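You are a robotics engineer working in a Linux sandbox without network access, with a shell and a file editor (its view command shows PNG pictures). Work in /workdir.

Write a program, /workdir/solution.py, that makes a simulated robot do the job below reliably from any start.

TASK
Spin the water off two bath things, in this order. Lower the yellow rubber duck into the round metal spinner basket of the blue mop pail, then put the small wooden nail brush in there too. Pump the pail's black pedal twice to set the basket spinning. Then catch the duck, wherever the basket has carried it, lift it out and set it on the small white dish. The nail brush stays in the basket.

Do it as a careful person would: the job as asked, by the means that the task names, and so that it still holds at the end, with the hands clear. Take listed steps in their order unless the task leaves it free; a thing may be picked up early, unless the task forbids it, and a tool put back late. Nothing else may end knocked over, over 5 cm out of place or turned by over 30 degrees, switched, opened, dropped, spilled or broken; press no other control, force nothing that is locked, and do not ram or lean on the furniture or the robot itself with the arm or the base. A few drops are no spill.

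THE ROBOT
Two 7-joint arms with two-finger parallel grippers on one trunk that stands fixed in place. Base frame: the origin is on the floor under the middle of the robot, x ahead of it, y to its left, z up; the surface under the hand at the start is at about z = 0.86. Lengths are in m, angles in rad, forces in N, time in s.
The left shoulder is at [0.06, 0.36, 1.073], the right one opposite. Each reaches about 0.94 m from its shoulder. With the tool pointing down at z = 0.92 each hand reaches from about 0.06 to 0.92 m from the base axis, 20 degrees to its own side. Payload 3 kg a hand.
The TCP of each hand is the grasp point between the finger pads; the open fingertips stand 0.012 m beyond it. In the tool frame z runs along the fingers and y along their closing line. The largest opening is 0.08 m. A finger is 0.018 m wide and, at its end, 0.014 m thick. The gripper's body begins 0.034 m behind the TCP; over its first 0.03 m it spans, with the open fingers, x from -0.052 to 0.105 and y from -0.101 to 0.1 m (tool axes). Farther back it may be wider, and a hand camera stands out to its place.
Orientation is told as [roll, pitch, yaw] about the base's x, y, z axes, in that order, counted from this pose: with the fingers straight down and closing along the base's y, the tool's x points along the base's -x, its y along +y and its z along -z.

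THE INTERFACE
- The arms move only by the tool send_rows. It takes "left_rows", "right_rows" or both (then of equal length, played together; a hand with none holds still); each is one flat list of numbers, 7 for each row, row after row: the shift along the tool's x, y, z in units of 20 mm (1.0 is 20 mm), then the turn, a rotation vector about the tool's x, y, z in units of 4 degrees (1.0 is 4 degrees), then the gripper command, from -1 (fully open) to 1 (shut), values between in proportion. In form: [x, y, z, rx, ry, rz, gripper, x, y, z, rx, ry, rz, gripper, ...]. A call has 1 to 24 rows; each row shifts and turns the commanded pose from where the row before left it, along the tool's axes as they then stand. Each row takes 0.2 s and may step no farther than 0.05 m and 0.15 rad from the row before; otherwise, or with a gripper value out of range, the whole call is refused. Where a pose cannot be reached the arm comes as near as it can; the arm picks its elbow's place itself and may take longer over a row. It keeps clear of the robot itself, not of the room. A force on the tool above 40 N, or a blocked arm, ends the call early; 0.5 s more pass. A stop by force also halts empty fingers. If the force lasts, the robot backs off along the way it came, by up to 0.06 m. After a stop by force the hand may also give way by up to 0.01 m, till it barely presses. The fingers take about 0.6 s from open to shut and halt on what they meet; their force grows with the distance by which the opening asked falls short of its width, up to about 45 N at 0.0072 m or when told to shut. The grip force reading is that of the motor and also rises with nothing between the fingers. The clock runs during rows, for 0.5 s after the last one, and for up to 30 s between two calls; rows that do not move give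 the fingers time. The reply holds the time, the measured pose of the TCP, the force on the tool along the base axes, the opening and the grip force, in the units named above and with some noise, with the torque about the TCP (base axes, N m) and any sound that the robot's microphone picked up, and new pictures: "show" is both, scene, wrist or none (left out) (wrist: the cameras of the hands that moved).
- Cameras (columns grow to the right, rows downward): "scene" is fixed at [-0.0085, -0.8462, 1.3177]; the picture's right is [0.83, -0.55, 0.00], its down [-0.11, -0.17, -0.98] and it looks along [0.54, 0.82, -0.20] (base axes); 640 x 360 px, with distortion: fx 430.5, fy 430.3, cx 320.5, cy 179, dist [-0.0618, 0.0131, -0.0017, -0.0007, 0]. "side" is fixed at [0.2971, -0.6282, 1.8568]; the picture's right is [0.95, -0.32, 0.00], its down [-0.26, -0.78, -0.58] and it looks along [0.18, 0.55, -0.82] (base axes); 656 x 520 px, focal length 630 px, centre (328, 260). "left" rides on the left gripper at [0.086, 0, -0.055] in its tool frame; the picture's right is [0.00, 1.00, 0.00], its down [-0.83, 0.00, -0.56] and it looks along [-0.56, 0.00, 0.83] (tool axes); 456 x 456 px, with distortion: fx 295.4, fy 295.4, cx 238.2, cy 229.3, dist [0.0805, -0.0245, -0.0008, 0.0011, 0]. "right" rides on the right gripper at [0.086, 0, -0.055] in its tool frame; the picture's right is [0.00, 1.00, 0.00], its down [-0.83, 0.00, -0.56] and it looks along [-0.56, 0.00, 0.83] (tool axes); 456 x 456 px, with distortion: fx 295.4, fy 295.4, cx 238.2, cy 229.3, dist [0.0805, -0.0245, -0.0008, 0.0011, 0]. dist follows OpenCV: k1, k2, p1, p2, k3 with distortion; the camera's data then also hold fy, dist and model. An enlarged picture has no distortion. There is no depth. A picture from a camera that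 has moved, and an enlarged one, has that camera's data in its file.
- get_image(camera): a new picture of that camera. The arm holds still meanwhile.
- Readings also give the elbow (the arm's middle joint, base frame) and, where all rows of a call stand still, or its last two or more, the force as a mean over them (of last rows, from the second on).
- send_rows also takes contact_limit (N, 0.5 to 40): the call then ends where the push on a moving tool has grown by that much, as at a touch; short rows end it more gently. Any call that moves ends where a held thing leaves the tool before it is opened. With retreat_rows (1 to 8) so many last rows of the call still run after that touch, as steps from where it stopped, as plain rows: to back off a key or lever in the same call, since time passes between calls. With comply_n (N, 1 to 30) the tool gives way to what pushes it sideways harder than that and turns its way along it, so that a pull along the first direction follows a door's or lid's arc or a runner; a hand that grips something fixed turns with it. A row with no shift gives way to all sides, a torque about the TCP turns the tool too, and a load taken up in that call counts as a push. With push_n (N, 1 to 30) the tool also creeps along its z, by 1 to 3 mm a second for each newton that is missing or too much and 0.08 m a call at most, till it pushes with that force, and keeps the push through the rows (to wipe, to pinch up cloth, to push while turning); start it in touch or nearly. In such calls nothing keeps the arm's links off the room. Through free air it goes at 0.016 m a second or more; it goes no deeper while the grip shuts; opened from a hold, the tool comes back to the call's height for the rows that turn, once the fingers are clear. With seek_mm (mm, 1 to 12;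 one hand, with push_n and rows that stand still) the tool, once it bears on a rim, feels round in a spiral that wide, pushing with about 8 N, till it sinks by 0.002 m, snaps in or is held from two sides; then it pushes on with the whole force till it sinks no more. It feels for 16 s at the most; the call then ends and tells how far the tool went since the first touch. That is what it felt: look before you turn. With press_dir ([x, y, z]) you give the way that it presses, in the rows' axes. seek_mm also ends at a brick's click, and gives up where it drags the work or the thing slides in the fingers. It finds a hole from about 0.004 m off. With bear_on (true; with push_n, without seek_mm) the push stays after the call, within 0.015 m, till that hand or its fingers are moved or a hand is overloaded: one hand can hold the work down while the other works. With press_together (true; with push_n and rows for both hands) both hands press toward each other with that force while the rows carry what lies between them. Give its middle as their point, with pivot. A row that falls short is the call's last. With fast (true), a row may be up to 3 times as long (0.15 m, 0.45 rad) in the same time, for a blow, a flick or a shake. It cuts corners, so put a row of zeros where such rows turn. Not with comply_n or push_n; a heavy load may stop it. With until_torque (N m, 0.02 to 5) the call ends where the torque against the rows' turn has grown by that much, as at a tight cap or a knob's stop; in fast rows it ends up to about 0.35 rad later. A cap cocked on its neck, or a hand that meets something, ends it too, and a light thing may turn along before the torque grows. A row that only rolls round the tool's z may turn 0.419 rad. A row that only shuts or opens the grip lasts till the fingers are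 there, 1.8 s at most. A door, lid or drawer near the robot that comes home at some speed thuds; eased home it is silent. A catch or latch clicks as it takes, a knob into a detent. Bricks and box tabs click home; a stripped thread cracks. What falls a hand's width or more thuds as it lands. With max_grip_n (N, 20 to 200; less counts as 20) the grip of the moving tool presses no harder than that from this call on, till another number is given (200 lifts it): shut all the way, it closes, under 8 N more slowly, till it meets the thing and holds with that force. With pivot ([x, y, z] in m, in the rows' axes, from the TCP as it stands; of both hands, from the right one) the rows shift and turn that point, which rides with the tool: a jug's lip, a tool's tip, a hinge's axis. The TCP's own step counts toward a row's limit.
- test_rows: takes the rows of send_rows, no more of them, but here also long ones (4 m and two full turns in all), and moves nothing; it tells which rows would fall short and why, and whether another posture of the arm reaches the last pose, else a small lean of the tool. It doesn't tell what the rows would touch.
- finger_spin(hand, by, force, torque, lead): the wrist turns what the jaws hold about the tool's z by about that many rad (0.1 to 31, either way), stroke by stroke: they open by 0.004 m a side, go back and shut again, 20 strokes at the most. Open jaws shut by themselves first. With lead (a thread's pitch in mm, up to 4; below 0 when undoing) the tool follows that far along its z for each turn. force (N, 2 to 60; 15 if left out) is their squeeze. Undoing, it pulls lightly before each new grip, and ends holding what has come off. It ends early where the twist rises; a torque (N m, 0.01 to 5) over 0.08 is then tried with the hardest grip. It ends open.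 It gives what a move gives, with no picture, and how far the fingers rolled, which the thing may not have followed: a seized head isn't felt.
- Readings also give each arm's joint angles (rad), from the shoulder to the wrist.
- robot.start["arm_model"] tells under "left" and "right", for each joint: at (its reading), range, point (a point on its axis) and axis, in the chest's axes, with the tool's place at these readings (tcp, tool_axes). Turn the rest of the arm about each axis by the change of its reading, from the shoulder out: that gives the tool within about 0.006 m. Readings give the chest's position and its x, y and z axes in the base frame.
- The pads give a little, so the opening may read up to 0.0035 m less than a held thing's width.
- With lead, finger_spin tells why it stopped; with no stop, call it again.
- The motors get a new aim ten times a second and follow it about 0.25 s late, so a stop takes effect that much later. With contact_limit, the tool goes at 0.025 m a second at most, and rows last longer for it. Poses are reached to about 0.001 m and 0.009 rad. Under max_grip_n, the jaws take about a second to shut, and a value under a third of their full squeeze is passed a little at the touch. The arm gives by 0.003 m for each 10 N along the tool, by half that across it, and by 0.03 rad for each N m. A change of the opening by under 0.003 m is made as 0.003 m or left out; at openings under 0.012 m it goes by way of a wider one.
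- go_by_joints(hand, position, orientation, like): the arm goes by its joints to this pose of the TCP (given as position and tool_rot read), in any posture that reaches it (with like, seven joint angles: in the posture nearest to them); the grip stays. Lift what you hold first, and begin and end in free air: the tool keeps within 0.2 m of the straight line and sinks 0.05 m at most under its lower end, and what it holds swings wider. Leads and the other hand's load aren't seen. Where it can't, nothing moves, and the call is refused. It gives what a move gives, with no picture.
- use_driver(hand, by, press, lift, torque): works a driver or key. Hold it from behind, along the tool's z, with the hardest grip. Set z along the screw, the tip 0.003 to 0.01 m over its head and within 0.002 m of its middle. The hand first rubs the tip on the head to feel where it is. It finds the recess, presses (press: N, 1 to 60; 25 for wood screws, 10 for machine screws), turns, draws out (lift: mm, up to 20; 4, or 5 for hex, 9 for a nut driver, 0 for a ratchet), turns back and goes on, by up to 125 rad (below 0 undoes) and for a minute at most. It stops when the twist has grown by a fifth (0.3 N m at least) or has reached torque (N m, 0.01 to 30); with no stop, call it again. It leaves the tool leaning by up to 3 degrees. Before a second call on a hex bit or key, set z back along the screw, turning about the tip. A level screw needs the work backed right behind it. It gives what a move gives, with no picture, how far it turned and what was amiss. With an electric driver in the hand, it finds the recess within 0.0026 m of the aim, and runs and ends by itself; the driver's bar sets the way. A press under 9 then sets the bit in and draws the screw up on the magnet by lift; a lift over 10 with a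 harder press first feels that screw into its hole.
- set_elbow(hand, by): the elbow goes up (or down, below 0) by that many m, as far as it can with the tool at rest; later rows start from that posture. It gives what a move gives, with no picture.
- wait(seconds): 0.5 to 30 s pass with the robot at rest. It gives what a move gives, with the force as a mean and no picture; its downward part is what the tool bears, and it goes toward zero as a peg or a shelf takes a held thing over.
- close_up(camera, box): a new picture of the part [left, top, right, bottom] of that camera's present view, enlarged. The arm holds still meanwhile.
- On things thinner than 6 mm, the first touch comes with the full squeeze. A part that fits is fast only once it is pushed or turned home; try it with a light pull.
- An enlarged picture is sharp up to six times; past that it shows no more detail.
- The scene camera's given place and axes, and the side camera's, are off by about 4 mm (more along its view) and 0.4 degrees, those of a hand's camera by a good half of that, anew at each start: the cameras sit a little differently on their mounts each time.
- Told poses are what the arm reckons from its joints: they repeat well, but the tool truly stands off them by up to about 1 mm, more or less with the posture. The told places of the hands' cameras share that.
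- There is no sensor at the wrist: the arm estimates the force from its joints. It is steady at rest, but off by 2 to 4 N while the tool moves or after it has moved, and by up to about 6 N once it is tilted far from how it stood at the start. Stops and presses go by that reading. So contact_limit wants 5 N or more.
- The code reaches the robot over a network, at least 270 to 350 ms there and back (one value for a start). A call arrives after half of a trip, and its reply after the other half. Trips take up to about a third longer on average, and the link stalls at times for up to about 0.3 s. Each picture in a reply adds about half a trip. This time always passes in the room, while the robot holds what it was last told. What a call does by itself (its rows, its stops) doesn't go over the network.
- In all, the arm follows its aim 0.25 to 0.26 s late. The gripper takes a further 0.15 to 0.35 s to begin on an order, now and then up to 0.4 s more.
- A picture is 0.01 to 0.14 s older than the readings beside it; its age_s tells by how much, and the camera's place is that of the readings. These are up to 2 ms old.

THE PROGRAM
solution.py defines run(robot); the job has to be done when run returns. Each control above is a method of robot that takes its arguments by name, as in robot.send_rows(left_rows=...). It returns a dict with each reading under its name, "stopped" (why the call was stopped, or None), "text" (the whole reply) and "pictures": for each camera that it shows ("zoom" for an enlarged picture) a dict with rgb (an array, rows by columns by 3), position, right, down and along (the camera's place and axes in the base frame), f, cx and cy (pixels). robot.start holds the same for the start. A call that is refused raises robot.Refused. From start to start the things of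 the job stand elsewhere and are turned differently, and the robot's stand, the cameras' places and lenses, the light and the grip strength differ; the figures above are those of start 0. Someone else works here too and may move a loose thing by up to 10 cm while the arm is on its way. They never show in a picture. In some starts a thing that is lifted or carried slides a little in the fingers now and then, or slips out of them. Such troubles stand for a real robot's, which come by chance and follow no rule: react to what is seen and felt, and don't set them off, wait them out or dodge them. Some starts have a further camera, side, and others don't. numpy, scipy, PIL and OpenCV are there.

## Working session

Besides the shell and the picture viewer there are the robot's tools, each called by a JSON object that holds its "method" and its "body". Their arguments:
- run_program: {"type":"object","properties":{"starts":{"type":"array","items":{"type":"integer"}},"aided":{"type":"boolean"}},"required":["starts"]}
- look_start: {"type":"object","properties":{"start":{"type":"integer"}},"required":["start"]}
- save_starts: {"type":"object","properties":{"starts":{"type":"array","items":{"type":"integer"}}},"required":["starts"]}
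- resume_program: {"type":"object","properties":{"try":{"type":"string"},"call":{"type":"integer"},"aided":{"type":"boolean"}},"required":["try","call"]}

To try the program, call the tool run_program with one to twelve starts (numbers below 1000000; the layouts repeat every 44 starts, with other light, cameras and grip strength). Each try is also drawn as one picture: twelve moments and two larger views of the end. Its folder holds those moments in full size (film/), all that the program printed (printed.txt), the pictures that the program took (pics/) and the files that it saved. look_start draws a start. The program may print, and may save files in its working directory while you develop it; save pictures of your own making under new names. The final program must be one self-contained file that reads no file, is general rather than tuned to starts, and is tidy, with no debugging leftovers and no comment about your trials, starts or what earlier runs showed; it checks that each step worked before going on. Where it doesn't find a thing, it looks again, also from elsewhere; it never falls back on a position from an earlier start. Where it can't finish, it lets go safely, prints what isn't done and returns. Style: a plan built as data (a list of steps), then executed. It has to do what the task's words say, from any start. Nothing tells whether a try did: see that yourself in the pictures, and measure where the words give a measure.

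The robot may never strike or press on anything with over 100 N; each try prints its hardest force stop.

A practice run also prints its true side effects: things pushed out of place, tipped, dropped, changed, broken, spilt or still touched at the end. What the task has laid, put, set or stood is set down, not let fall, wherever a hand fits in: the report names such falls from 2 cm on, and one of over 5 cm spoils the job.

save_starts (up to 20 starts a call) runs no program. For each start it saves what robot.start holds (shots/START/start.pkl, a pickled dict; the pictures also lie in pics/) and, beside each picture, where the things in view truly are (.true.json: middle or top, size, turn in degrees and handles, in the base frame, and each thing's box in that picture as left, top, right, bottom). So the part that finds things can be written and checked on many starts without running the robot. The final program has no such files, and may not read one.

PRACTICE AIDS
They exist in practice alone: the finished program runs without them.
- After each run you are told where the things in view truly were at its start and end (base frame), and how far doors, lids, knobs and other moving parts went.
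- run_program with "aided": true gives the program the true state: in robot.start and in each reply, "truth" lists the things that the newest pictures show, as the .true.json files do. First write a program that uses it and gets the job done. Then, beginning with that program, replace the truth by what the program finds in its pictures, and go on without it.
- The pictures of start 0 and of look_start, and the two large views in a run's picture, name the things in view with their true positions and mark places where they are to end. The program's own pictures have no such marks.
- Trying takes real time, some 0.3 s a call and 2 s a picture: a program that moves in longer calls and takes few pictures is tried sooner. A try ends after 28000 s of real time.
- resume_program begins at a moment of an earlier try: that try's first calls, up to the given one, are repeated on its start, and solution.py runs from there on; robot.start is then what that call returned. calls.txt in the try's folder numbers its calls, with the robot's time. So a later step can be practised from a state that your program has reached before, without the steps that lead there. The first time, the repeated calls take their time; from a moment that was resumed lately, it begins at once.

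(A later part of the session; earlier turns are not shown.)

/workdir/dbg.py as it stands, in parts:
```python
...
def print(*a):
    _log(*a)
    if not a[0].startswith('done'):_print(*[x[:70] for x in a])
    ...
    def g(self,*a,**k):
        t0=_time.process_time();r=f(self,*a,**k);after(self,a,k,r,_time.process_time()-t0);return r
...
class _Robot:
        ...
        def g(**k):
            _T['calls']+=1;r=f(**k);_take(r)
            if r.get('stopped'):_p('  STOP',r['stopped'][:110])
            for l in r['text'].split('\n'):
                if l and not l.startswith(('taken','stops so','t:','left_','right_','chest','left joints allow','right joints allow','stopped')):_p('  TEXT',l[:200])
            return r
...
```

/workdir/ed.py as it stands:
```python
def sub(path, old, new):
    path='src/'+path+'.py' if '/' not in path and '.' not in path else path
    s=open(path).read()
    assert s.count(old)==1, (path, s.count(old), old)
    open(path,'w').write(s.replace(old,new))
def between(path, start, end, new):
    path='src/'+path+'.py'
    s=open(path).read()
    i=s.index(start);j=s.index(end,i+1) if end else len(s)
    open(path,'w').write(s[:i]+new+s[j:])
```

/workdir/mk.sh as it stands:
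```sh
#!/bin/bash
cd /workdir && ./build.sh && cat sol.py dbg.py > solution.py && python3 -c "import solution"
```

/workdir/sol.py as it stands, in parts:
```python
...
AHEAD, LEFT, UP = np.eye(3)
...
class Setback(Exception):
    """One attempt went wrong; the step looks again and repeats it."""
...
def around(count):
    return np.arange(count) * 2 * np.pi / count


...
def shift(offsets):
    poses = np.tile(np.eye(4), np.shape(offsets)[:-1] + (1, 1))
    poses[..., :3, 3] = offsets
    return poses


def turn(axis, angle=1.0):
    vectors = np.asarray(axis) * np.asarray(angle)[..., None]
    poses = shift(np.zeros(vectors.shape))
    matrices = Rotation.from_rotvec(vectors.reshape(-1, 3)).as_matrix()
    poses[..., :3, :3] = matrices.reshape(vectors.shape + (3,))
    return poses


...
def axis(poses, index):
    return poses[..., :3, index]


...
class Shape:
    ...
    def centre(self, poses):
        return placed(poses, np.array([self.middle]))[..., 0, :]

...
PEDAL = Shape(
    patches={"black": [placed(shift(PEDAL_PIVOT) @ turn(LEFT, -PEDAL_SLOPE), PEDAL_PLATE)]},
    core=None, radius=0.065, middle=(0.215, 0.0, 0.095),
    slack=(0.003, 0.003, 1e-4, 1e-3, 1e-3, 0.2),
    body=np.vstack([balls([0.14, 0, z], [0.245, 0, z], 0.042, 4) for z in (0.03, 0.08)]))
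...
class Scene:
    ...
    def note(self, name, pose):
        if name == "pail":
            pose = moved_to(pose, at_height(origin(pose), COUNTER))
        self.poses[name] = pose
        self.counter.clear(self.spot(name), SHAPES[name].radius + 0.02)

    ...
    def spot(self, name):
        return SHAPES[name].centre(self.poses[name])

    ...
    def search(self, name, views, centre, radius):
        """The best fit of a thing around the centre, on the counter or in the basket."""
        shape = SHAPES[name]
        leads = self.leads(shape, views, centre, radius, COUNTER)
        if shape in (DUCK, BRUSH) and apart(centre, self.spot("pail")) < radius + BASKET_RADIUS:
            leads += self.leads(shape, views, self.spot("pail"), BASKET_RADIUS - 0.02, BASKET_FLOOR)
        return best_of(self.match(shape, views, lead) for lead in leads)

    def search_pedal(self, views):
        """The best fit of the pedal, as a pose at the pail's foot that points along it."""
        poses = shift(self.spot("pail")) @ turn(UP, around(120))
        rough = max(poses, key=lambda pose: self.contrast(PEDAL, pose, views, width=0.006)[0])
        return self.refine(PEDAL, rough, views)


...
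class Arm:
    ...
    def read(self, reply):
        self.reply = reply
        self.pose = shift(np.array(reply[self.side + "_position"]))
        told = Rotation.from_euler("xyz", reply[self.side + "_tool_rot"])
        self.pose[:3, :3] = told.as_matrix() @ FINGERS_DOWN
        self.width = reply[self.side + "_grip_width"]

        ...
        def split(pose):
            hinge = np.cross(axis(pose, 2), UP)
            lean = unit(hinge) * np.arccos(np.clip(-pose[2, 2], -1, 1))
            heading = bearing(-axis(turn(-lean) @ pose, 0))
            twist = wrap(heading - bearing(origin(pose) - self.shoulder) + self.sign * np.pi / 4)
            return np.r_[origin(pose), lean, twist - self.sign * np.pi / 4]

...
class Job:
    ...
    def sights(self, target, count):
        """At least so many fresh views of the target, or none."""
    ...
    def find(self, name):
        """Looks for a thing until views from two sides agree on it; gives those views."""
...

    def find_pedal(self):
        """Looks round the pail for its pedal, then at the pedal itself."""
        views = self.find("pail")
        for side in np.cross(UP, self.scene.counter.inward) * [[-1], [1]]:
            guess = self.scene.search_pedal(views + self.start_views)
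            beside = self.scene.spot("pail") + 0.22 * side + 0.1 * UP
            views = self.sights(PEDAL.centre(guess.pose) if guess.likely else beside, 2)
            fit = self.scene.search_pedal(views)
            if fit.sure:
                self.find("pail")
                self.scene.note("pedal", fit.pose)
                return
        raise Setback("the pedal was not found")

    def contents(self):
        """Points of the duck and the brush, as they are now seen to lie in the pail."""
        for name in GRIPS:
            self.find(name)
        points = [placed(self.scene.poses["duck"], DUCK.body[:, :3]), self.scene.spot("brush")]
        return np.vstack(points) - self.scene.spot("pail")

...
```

```bash
cd /workdir; grep -v "search\|mount\|swivel\|TEXT.*out of reach" runs/050_start143/log.txt | cut -c1-210 | sed -n '/done: lower the duck/,/done: pump/p'
```

```text
done: lower the duck into the basket
 389.5 #31  look [0.77 0.06 0.88] left c1.3 (0.720 0.109 1.190) head -45 lean 0.03 span 0.69 tw 0.4 op 0.080
 394.2 #32  look [0.77 0.05 0.88] left c1.6 (0.752 0.053 1.190) head 180 lean 0.27 span 0.69 tw -1.9 op 0.080
 400.2 #33 NOTE brush (0.774 0.054 0.877) yaw -38 up 1.00 ERR 0.6 0.6 0.0 yaw 2 tilt 0 score 0.51 edge 0 0.149
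 400.2 #33 NUDGE left c0.0 (0.756 0.075 0.905) head -105 lean 0.60 span 0.66 tw -1.1 op 0.080 r 0.177
 406.8 #35   elbow left [-0.08, 0.717, 0.518, 0.894, 0.274, 1.506, -1.546] [0.3238, 0.34, 1.2641]
 416.4 #36  lower to 0.070 left -0.0009
 416.4 #36  track 0.56 brush (0.774 0.053 0.877) yaw -40 up 1.00 ERR 0.9 0.0 0.0 yaw -0 tilt 0
 420.5 #37   STOP stopped in row 3 (left hand): the force on the tool changed by as much as was asked; the commanded pose now li
 420.5 #37   off left [0.2 0.7 4.1] 0.005 span 0.662 tw -1.10 [-0.065, 0.897, 0.483, 1.297, 0.265, 1.031, -1.714] [0.8, 1.0, 2.1]
 420.5 #37  lower to 0.000 left 0.0041
 424.9 #39   off left [ 0.7 -6.2  3.7] 0.009 span 0.627 tw -1.22 [-0.195, 0.773, 0.508, 1.517, 0.309, 0.979, -1.826] [1.4, -4.7, 17.9]
 427.5 #40   off left [ 0.9  2.  -9.3] 0.010 span 0.684 tw -0.94 [-0.243, 0.578, 0.552, 1.129, 0.309, 1.524, -1.614] [0.2, 1.1, 1.5]
 427.5 #40  look [0.77 0.05 0.88] left c2.2 (0.755 0.064 1.190) head 150 lean 0.27 span 0.68 tw -2.5 op 0.080
 432.0 #41  look [0.75 0.11 0.88] left c1.0 (0.686 0.073 1.190) head 30 lean 0.03 span 0.68 tw 1.7 op 0.080
 442.4 #43 NOTE brush (0.751 0.110 0.877) yaw -40 up 1.00 ERR 1.3 -0.0 -0.0 yaw 1 tilt 0 score 0.56 edge 0 0.149
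 442.4 #43   transfer ('brush', 'pail') [] 5.5 right c2.2 (0.732 0.126 0.893) head -25 lean 0.45 span 0.70 tw -2.1 op 0.064 > right c3.2 (0.752 -0.116 1.036) head -60 lean 0.15 span 0.66 tw -2.3 op 0.054
 442.4 #43   transfer ('brush', 'pail') ['right'] 3.0 None > None
 442.4 #43   transfer ('brush', 'pail') ['left'] 1.9 left c1.2 (0.732 0.126 0.893) head -55 lean 0.45 span 0.56 tw -0.3 op 0.064 > left c0.8 (0.721 0.216 0.893) head -45 lean 0.45 span 0.53 tw -0.3 op 0.054
 442.4 #43   transfer ('brush', 'pail') [] 2.1 None > None
 442.4 #43 MOVE ('brush', 'pail') right c2.2 (0.732 0.126 0.893) head -25 lean 0.45 span 0.70 tw -2.1 op 0.064 aside None held [-0.015 -0.003  0.025] 2.6s
 452.7 #45   elbow left [-0.653, -0.614, -0.093, 2.194, -0.052, 1.559, 0.058] [-0.0359, 0.2959, 1.3781]
 460.9 #48   elbow right [0.473, 0.815, 0.543, 0.843, -0.972, 1.096, 1.534] [0.289, -0.1951, 1.2379]
 471.1 #49  lower to 0.070 left 0.0004
 471.1 #49  track 0.64 brush (0.751 0.110 0.877) yaw -41 up 1.00 ERR 0.8 0.1 0.0 yaw 0 tilt 0
 475.2 #50  lower to 0.000 left 0.0000
 475.2 #50  track 0.47 brush (0.751 0.110 0.877) yaw -41 up 1.00 ERR 1.5 0.3 -0.0 yaw -0 tilt 0
 479.1 #51  fingers (0.0,) 0.0355 25.8
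 481.3 #52  in hand 0.43 brush (0.755 0.117 0.902) yaw -24 up 1.00 ERR -3.0 0.4 0.1 yaw -0 tilt 0 held [-0.0159 -0.0005  0.0252]
 481.3 #52  setting right c3.2 (0.751 -0.112 1.038) head -30 lean 0.00 span 0.67 tw -1.7 op 0.051 aside None thing [ 0.036 -0.021  0.153]
 481.3 #52  haul 4:d0.15,r0.25,z0.94 24:d0.16,r0.02,z1.19 0.1s
 490.0 #55  in hand 0.17 brush (0.754 -0.111 1.163) yaw -28 up 0.81 ERR -4.9 1.9 1.2 yaw 0 tilt 31 held [-0.0097 -0.0006  0.0281]
 490.0 #55  track 0.71 pail (0.731 -0.100 0.860) yaw 0 up 1.00 ERR 1.0 -0.1
 490.0 #55  setting right c3.3 (0.759 -0.117 1.041) head -30 lean 0.15 span 0.65 tw -1.7 op 0.051 aside None thing [ 0.041 -0.024  0.155]
 490.0 #55  haul 5:d0.17,r0.02,z1.19 0.0s
 493.9 #57   elbow right [0.166, 0.611, 0.374, 0.939, -0.335, 1.541, 0.99] [0.296, -0.2901, 1.2879]
 498.5 #58   STOP stopped in row 3 (right hand): the force on the tool changed by as much as was asked; the commanded pose now l
 498.5 #58   off right [-3.4  4.  45.9] 0.002 span 0.658 tw -1.72 [0.127, 0.585, 0.361, 1.199, -0.326, 1.311, 1.021] [-3.8, 0.8, 0.4]
put the brush into the basket: the hand met something on its way down; trying again
 500.3 #59  setting right c4.2 (0.757 -0.096 1.041) head 30 lean 0.15 span 0.65 tw -0.6 op 0.051 aside None thing [0.04  0.01  0.155]
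 500.3 #59  haul 13:d0.17,r0.02,z1.19 0.0s
 504.1 #60  in hand 0.24 brush (0.759 -0.092 1.164) yaw 30 up 0.88 ERR -5.1 -3.5 0.8 yaw -0 tilt 23 held [-0.0095 -0.0006  0.0281]
 504.1 #60  track 0.59 pail (0.729 -0.100 0.861) yaw -0 up 1.00 ERR -1.1 -0.2
 504.1 #60  setting right c4.1 (0.757 -0.096 1.041) head 30 lean 0.15 span 0.65 tw -0.6 op 0.051 aside None thing [0.04  0.01  0.155]
 504.1 #60  haul 5:d0.17,r0.02,z1.19 0.0s
 508.1 #62   elbow right [0.225, 0.55, 0.215, 1.033, -0.099, 1.422, -0.117] [0.2841, -0.291, 1.3]
 514.2 #63  lower to 0.020 left -0.0005
 516.2 #64  lower to -0.001 left 0.0002
 518.4 #65  fingers (0.0515,) 0.0515 0.1
 521.8 #67  look [ 0.73 -0.1   0.98] right c0.3 (0.703 -0.115 1.190) head 30 lean 0.03 span 0.68 tw -0.6 op 0.080
 523.5 #68  look [ 0.73 -0.1   0.98] right c0.3 (0.729 -0.098 1.190) head 135 lean 0.12 span 0.70 tw 1.2 op 0.080
 528.2 #69 NOTE pail (0.730 -0.100 0.861) yaw -0 up 1.00 ERR -0.1 0.1 score 0.93 edge 0 0.150
 528.2 #69 NOTE brush (0.776 -0.084 0.995) yaw -140 up 1.00 ERR 0.3 0.8 0.0 yaw -1 tilt 0 score 0.32 edge 0 0.150
done: put the brush into the basket
 528.2 #69 NOTE pail (0.730 -0.100 0.861) yaw -0 up 1.00 ERR -0.1 0.2 score 0.93 edge 0 0.150
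 528.2 #69 NOTE duck (0.685 -0.076 0.978) yaw -27 up 1.00 ERR 1.4 1.2 -0.5 yaw 0 tilt 0 score 0.38 edge 0 0.150
 528.2 #69 NOTE pail (0.730 -0.100 0.861) yaw -0 up 1.00 ERR -0.1 0.2 score 0.93 edge 0 0.150
 528.2 #69 NOTE brush (0.776 -0.084 0.995) yaw 40 up 1.00 ERR 0.2 0.5 0.0 yaw -1 tilt 0 score 0.31 edge 0 0.150
 528.2 #69 NOTE pail (0.730 -0.100 0.861) yaw -0 up 1.00 ERR -0.1 0.2 score 0.93 edge 0 0.150
 528.2 #69  pedal 0.23 pedal (0.730 -0.100 0.860) yaw -39 up 1.00 ERR yaw 51.4
 528.2 #69  look [ 0.9  -0.23  0.96] right c0.9 (0.811 -0.257 1.190) head 15 lean 0.21 span 0.70 tw -0.7 op 0.080
 540.4 #70  look [ 0.9  -0.23  0.96] right c1.6 (0.811 -0.257 1.190) head 15 lean 0.21 span 0.70 tw -0.7 op 0.080
 542.4 #71  pedal 0.26 pedal (0.729 -0.100 0.860) yaw 14 up 1.00 ERR yaw 104.2
 542.4 #71  pedal 0.10 pedal (0.730 -0.100 0.860) yaw 123 up 1.00 ERR yaw -146.5
 542.4 #71  look [0.73 0.12 0.96] right c0.6 (0.655 0.077 1.190) head 30 lean 0.21 span 0.68 tw -0.9 op 0.080
 547.1 #72  look [0.73 0.12 0.96] right c1.5 (0.646 0.098 1.190) head 15 lean 0.21 span 0.69 tw -1.2 op 0.080
 549.4 #73  pedal 0.19 pedal (0.730 -0.100 0.860) yaw 21 up 1.00 ERR yaw 110.7
pump the pedal twice and let the basket spin: the pedal was not found; trying again
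 549.4 #73  look [ 0.73 -0.1   0.98] right c0.3 (0.699 -0.100 1.190) head -0 lean 0.03 span 0.68 tw -1.2 op 0.080
 552.8 #74  look [ 0.73 -0.1   0.98] right c0.4 (0.729 -0.098 1.190) head 120 lean 0.12 span 0.70 tw 0.9 op 0.080
 557.9 #75 NOTE pail (0.730 -0.100 0.861) yaw 0 up 1.00 ERR -0.1 0.3 score 0.91 edge 0 0.150
 557.9 #75  pedal 0.23 pedal (0.730 -0.100 0.860) yaw -39 up 1.00 ERR yaw 51.4
 557.9 #75  look [ 0.9  -0.23  0.96] right c0.8 (0.811 -0.257 1.190) head 15 lean 0.21 span 0.70 tw -0.7 op 0.080
 562.9 #76  look [ 0.9  -0.23  0.96] right c1.6 (0.811 -0.257 1.190) head 15 lean 0.21 span 0.70 tw -0.7 op 0.080
 564.8 #77  pedal 0.34 pedal (0.729 -0.100 0.860) yaw 14 up 1.00 ERR yaw 104.2
 564.8 #77 NOTE pail (0.730 -0.100 0.861) yaw 0 up 1.00 ERR -0.1 0.3 score 0.77 edge 0 0.150
 564.8 #77 NOTE pedal (0.729 -0.100 0.860) yaw 14 up 1.00 ERR yaw 104.2 score 0.34 edge 0 0.150
pump the pedal twice and let the basket spin: no safe way to the pedal was found; trying again
 564.8 #77  look [ 0.73 -0.1   0.98] right c0.3 (0.703 -0.115 1.190) head 30 lean 0.03 span 0.68 tw -0.6 op 0.080
 568.2 #78  look [ 0.73 -0.1   0.98] right c0.3 (0.729 -0.098 1.190) head 135 lean 0.12 span 0.70 tw 1.2 op 0.080
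 573.0 #79 NOTE pail (0.730 -0.100 0.861) yaw 0 up 1.00 ERR -0.2 0.4 score 0.92 edge 0 0.150
 573.0 #79  pedal 0.23 pedal (0.730 -0.100 0.860) yaw -39 up 1.00 ERR yaw 51.4
 573.0 #79  look [ 0.9  -0.23  0.96] right c1.6 (0.819 -0.371 1.190) head 60 lean 0.41 span 0.70 tw 0.4 op 0.080
 578.8 #80  look [ 0.9  -0.23  0.96] right c1.3 (0.811 -0.257 1.190) head 15 lean 0.21 span 0.70 tw -0.7 op 0.080
 582.3 #81  pedal 0.52 pedal (0.730 -0.098 0.860) yaw -90 up 1.00 ERR yaw -0.2
 582.3 #81 NOTE pail (0.730 -0.100 0.861) yaw 0 up 1.00 ERR -0.2 0.4 score 0.63 edge 0 0.150
 582.3 #81 NOTE pedal (0.730 -0.098 0.860) yaw -90 up 1.00 ERR yaw -0.2 score 0.52 edge 0 0.150
 582.3 #81 PRESS right c1.5 (0.729 -0.350 0.982) head 90 lean 0.30 span 0.59 tw 1.0 op 0.000
 588.4 #83   elbow right [-0.344, 0.405, 0.318, 1.248, 0.18, 1.524, -1.625] [0.254, -0.4021, 1.3319]
 594.9 #84  lower to 0.070 left 0.0003
 594.9 #84  track 0.57 pedal (0.730 -0.100 0.860) yaw -90 up 1.00 ERR yaw 0.1
 598.6 #85  lower to 0.010 left -0.0006
 600.7 #86   off right [ 1.  -4.5 10.9] 0.008 span 0.586 tw 1.05 [-0.309, 0.56, 0.309, 1.712, 0.18, 0.906, -1.723] [-5.5, -10.0, 22.3]
 602.4 #87   off right [ -0.2   5.3 -11.2] 0.007 span 0.598 tw 0.98 [-0.305, 0.471, 0.321, 1.665, 0.178, 1.045, -1.679] [0.9, -1.1, 0.7]
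 604.2 #88   off right [ 0.9 -2.3 12.7] 0.012 span 0.586 tw 1.05 [-0.312, 0.557, 0.314, 1.714, 0.18, 0.904, -1.723] [-5.7, -4.6, 25.7]
 605.4 #89   off right [1.1 1.6 3.7] 0.003 span 0.587 tw 1.05 [-0.307, 0.565, 0.312, 1.707, 0.175, 0.909, -1.717] [-4.5, -1.2, 31.4]
 607.2 #90   off right [ -1.4   1.  -16.6] 0.013 span 0.598 tw 0.98 [-0.309, 0.476, 0.319, 1.669, 0.171, 1.04, -1.677] [0.8, -1.4, 0.5]
 609.2 #91  look [ 0.73 -0.1   0.98] right c0.4 (0.708 -0.121 1.190) head 45 lean 0.03 span 0.68 tw -0.3 op 0.080
 616.7 #94  look [ 0.73 -0.1   0.98] right c0.3 (0.728 -0.099 1.190) head 150 lean 0.12 span 0.69 tw 1.4 op 0.080
 621.3 #95  look [ 0.73 -0.1   0.98] right c0.6 (0.727 -0.101 1.190) head -150 lean 0.12 span 0.68 tw 2.5 op 0.080
 624.6 #96 NOTE pail (0.729 -0.100 0.861) yaw -0 up 1.00 ERR 0.2 -0.2 score 0.93 edge 0 0.149
 624.6 #96 NOTE duck (0.676 -0.088 0.978) yaw -11 up 1.00 ERR 2.3 -0.2 -0.5 yaw -0 tilt 0 score 0.35 edge 0 0.149
 624.6 #96 NOTE pail (0.729 -0.100 0.861) yaw -0 up 1.00 ERR 0.2 -0.2 score 0.93 edge 0 0.149
 624.6 #96 NOTE brush (0.769 -0.072 0.995) yaw 63 up 1.00 ERR -0.8 -1.3 0.0 yaw 0 tilt 0 score 0.32 edge 0 0.149
done: pump the pedal twice and let the basket spin
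```

```bash
cd /workdir; cat > t75.py <<'E'
import re,glob,numpy as np
S=[];G=[]
for f in sorted(glob.glob('runs/0[34]*/log.txt')):
    L=open(f).read().split('\n');seq=[]
    for l in L:
        m=re.search(r' pedal (\S+) pedal .* yaw (\S+) up',l)
        if m and 'track' not in l:seq.append((float(m[1]),float(m[2])))
        m=re.search(r'NOTE pedal .* yaw (\S+) up .*edge (\S+)',l)
        if m:
            ed=float(m[2]);S.append((seq[-1][0],round(seq[-1][1]-ed),len(seq),f[5:-8]));G+=[(s,round(y-ed),f[5:-8]) for s,y in seq[:-1]];seq=[]
S.sort();print(len(S));print(S[:12]);print([s for s in S if abs(s[1]+90)>6 or s[2]>2])
print('false guesses',[g for g in G if abs(g[1]+90)>10]);print('weak true',sorted(g for g in G if abs(g[1]+90)<=10)[:8])
E
python3 t75.py
```

```text
136
[(0.32, -90, 2, '044_start113'), (0.33, -91, 2, '049_start142'), (0.34, -90, 2, '048_start128'), (0.34, -90, 2, '048_start128'), (0.35, -90, 2, '049_start139'), (0.36, -90, 2, '048_start130'), (0.36, -89, 2, '030_start3'), (0.37, -90, 2, '042_start35'), (0.37, -89, 2, '048_start130'), (0.38, -90, 2, '042_start9'), (0.38, -90, 2, '044_start113'), (0.38, -90, 2, '049_start137')]
[(0.42, -79, 2, '048_start134'), (0.49, -103, 2, '035_start24'), (0.49, -67, 2, '039_start24'), (0.52, -67, 2, '034_start24')]
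false guesses [(0.4, -67, '034_start24'), (0.4, -104, '035_start24'), (0.4, -68, '039_start24'), (0.0, 0, '046_start114'), (0.0, 0, '046_start114'), (0.0, 0, '047_start114'), (0.0, 0, '047_start114'), (0.34, -78, '048_start134')]
weak true [(0.24, -91, '049_start146'), (0.25, -90, '044_start113'), (0.25, -90, '049_start146'), (0.25, -89, '044_start113'), (0.26, -91, '032_start68'), (0.26, -90, '032_start68'), (0.29, -91, '048_start130'), (0.3, -90, '033_start77')]
```

```bash
cd /workdir; grep "NOTE pedal\|NOTE dish" runs/048_start134/log.txt runs/039_start24/log.txt | cut -c1-150; python3 - <<'E'
from ed import *
sub('d_scene','''        poses = shift(self.spot("pail")) @ turn(UP, around(120))
''','''        poses = shift(self.spot("pail")) @ turn(UP, around(120))
        # Behind the pail no hand could press it, and other dark things stand there.
        poses = poses[axis(poses, 0) @ self.counter.inward < 0.65]
''')
between('g_job','    def find_pedal(self):','    def contents(self):','''    def find_pedal(self):
        """Looks for the pedal where it seems to be, then to either side of the pail."""
        guess = self.scene.search_pedal(self.find("pail") + self.start_views)
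        pose = self.scene.poses.get("pedal", guess.pose)
        sides = np.cross(UP, self.scene.counter.inward) * [[-1], [1]]
        for place in [PEDAL.centre(pose), *(self.scene.spot("pail") + 0.22 * sides + 0.1 * UP)]:
            fit = self.scene.search_pedal(self.sights(place, 2))
            if fit.sure:
                self.find("pail")
                self.scene.note("pedal", fit.pose)
                return
        raise Setback("the pedal was not found")

''')
E
./mk.sh; awk 'length>100{print FILENAME": "FNR}' src/*.py; python3 -m pyflakes sol.py 2>&1 | head
```

```text
runs/048_start134/log.txt:  31.6 #9 NOTE pedal (0.529 -0.099 0.860) yaw -90 up 1.00 score 0.42 edge -11 0.199
runs/048_start134/log.txt:  48.7 #13 NOTE dish (0.492 0.356 0.860) yaw 1 up 1.00 score 0.53 edge 0 0.138
runs/048_start134/log.txt: 293.5 #74 NOTE pedal (0.530 -0.099 0.860) yaw -90 up 1.00 score 0.44 edge 0 0.140
runs/039_start24/log.txt:  19.4 #5 NOTE pedal (0.480 -0.151 0.860) yaw -89 up 1.00 ERR yaw 0.8 score 0.49 edge -22 0.278
runs/039_start24/log.txt:  39.2 #9 NOTE dish (0.431 0.477 0.860) yaw -1 up 1.00 ERR 0.3 -1.1 score 0.56 edge 4 0.164
python3.13: No module named pyflakes
```

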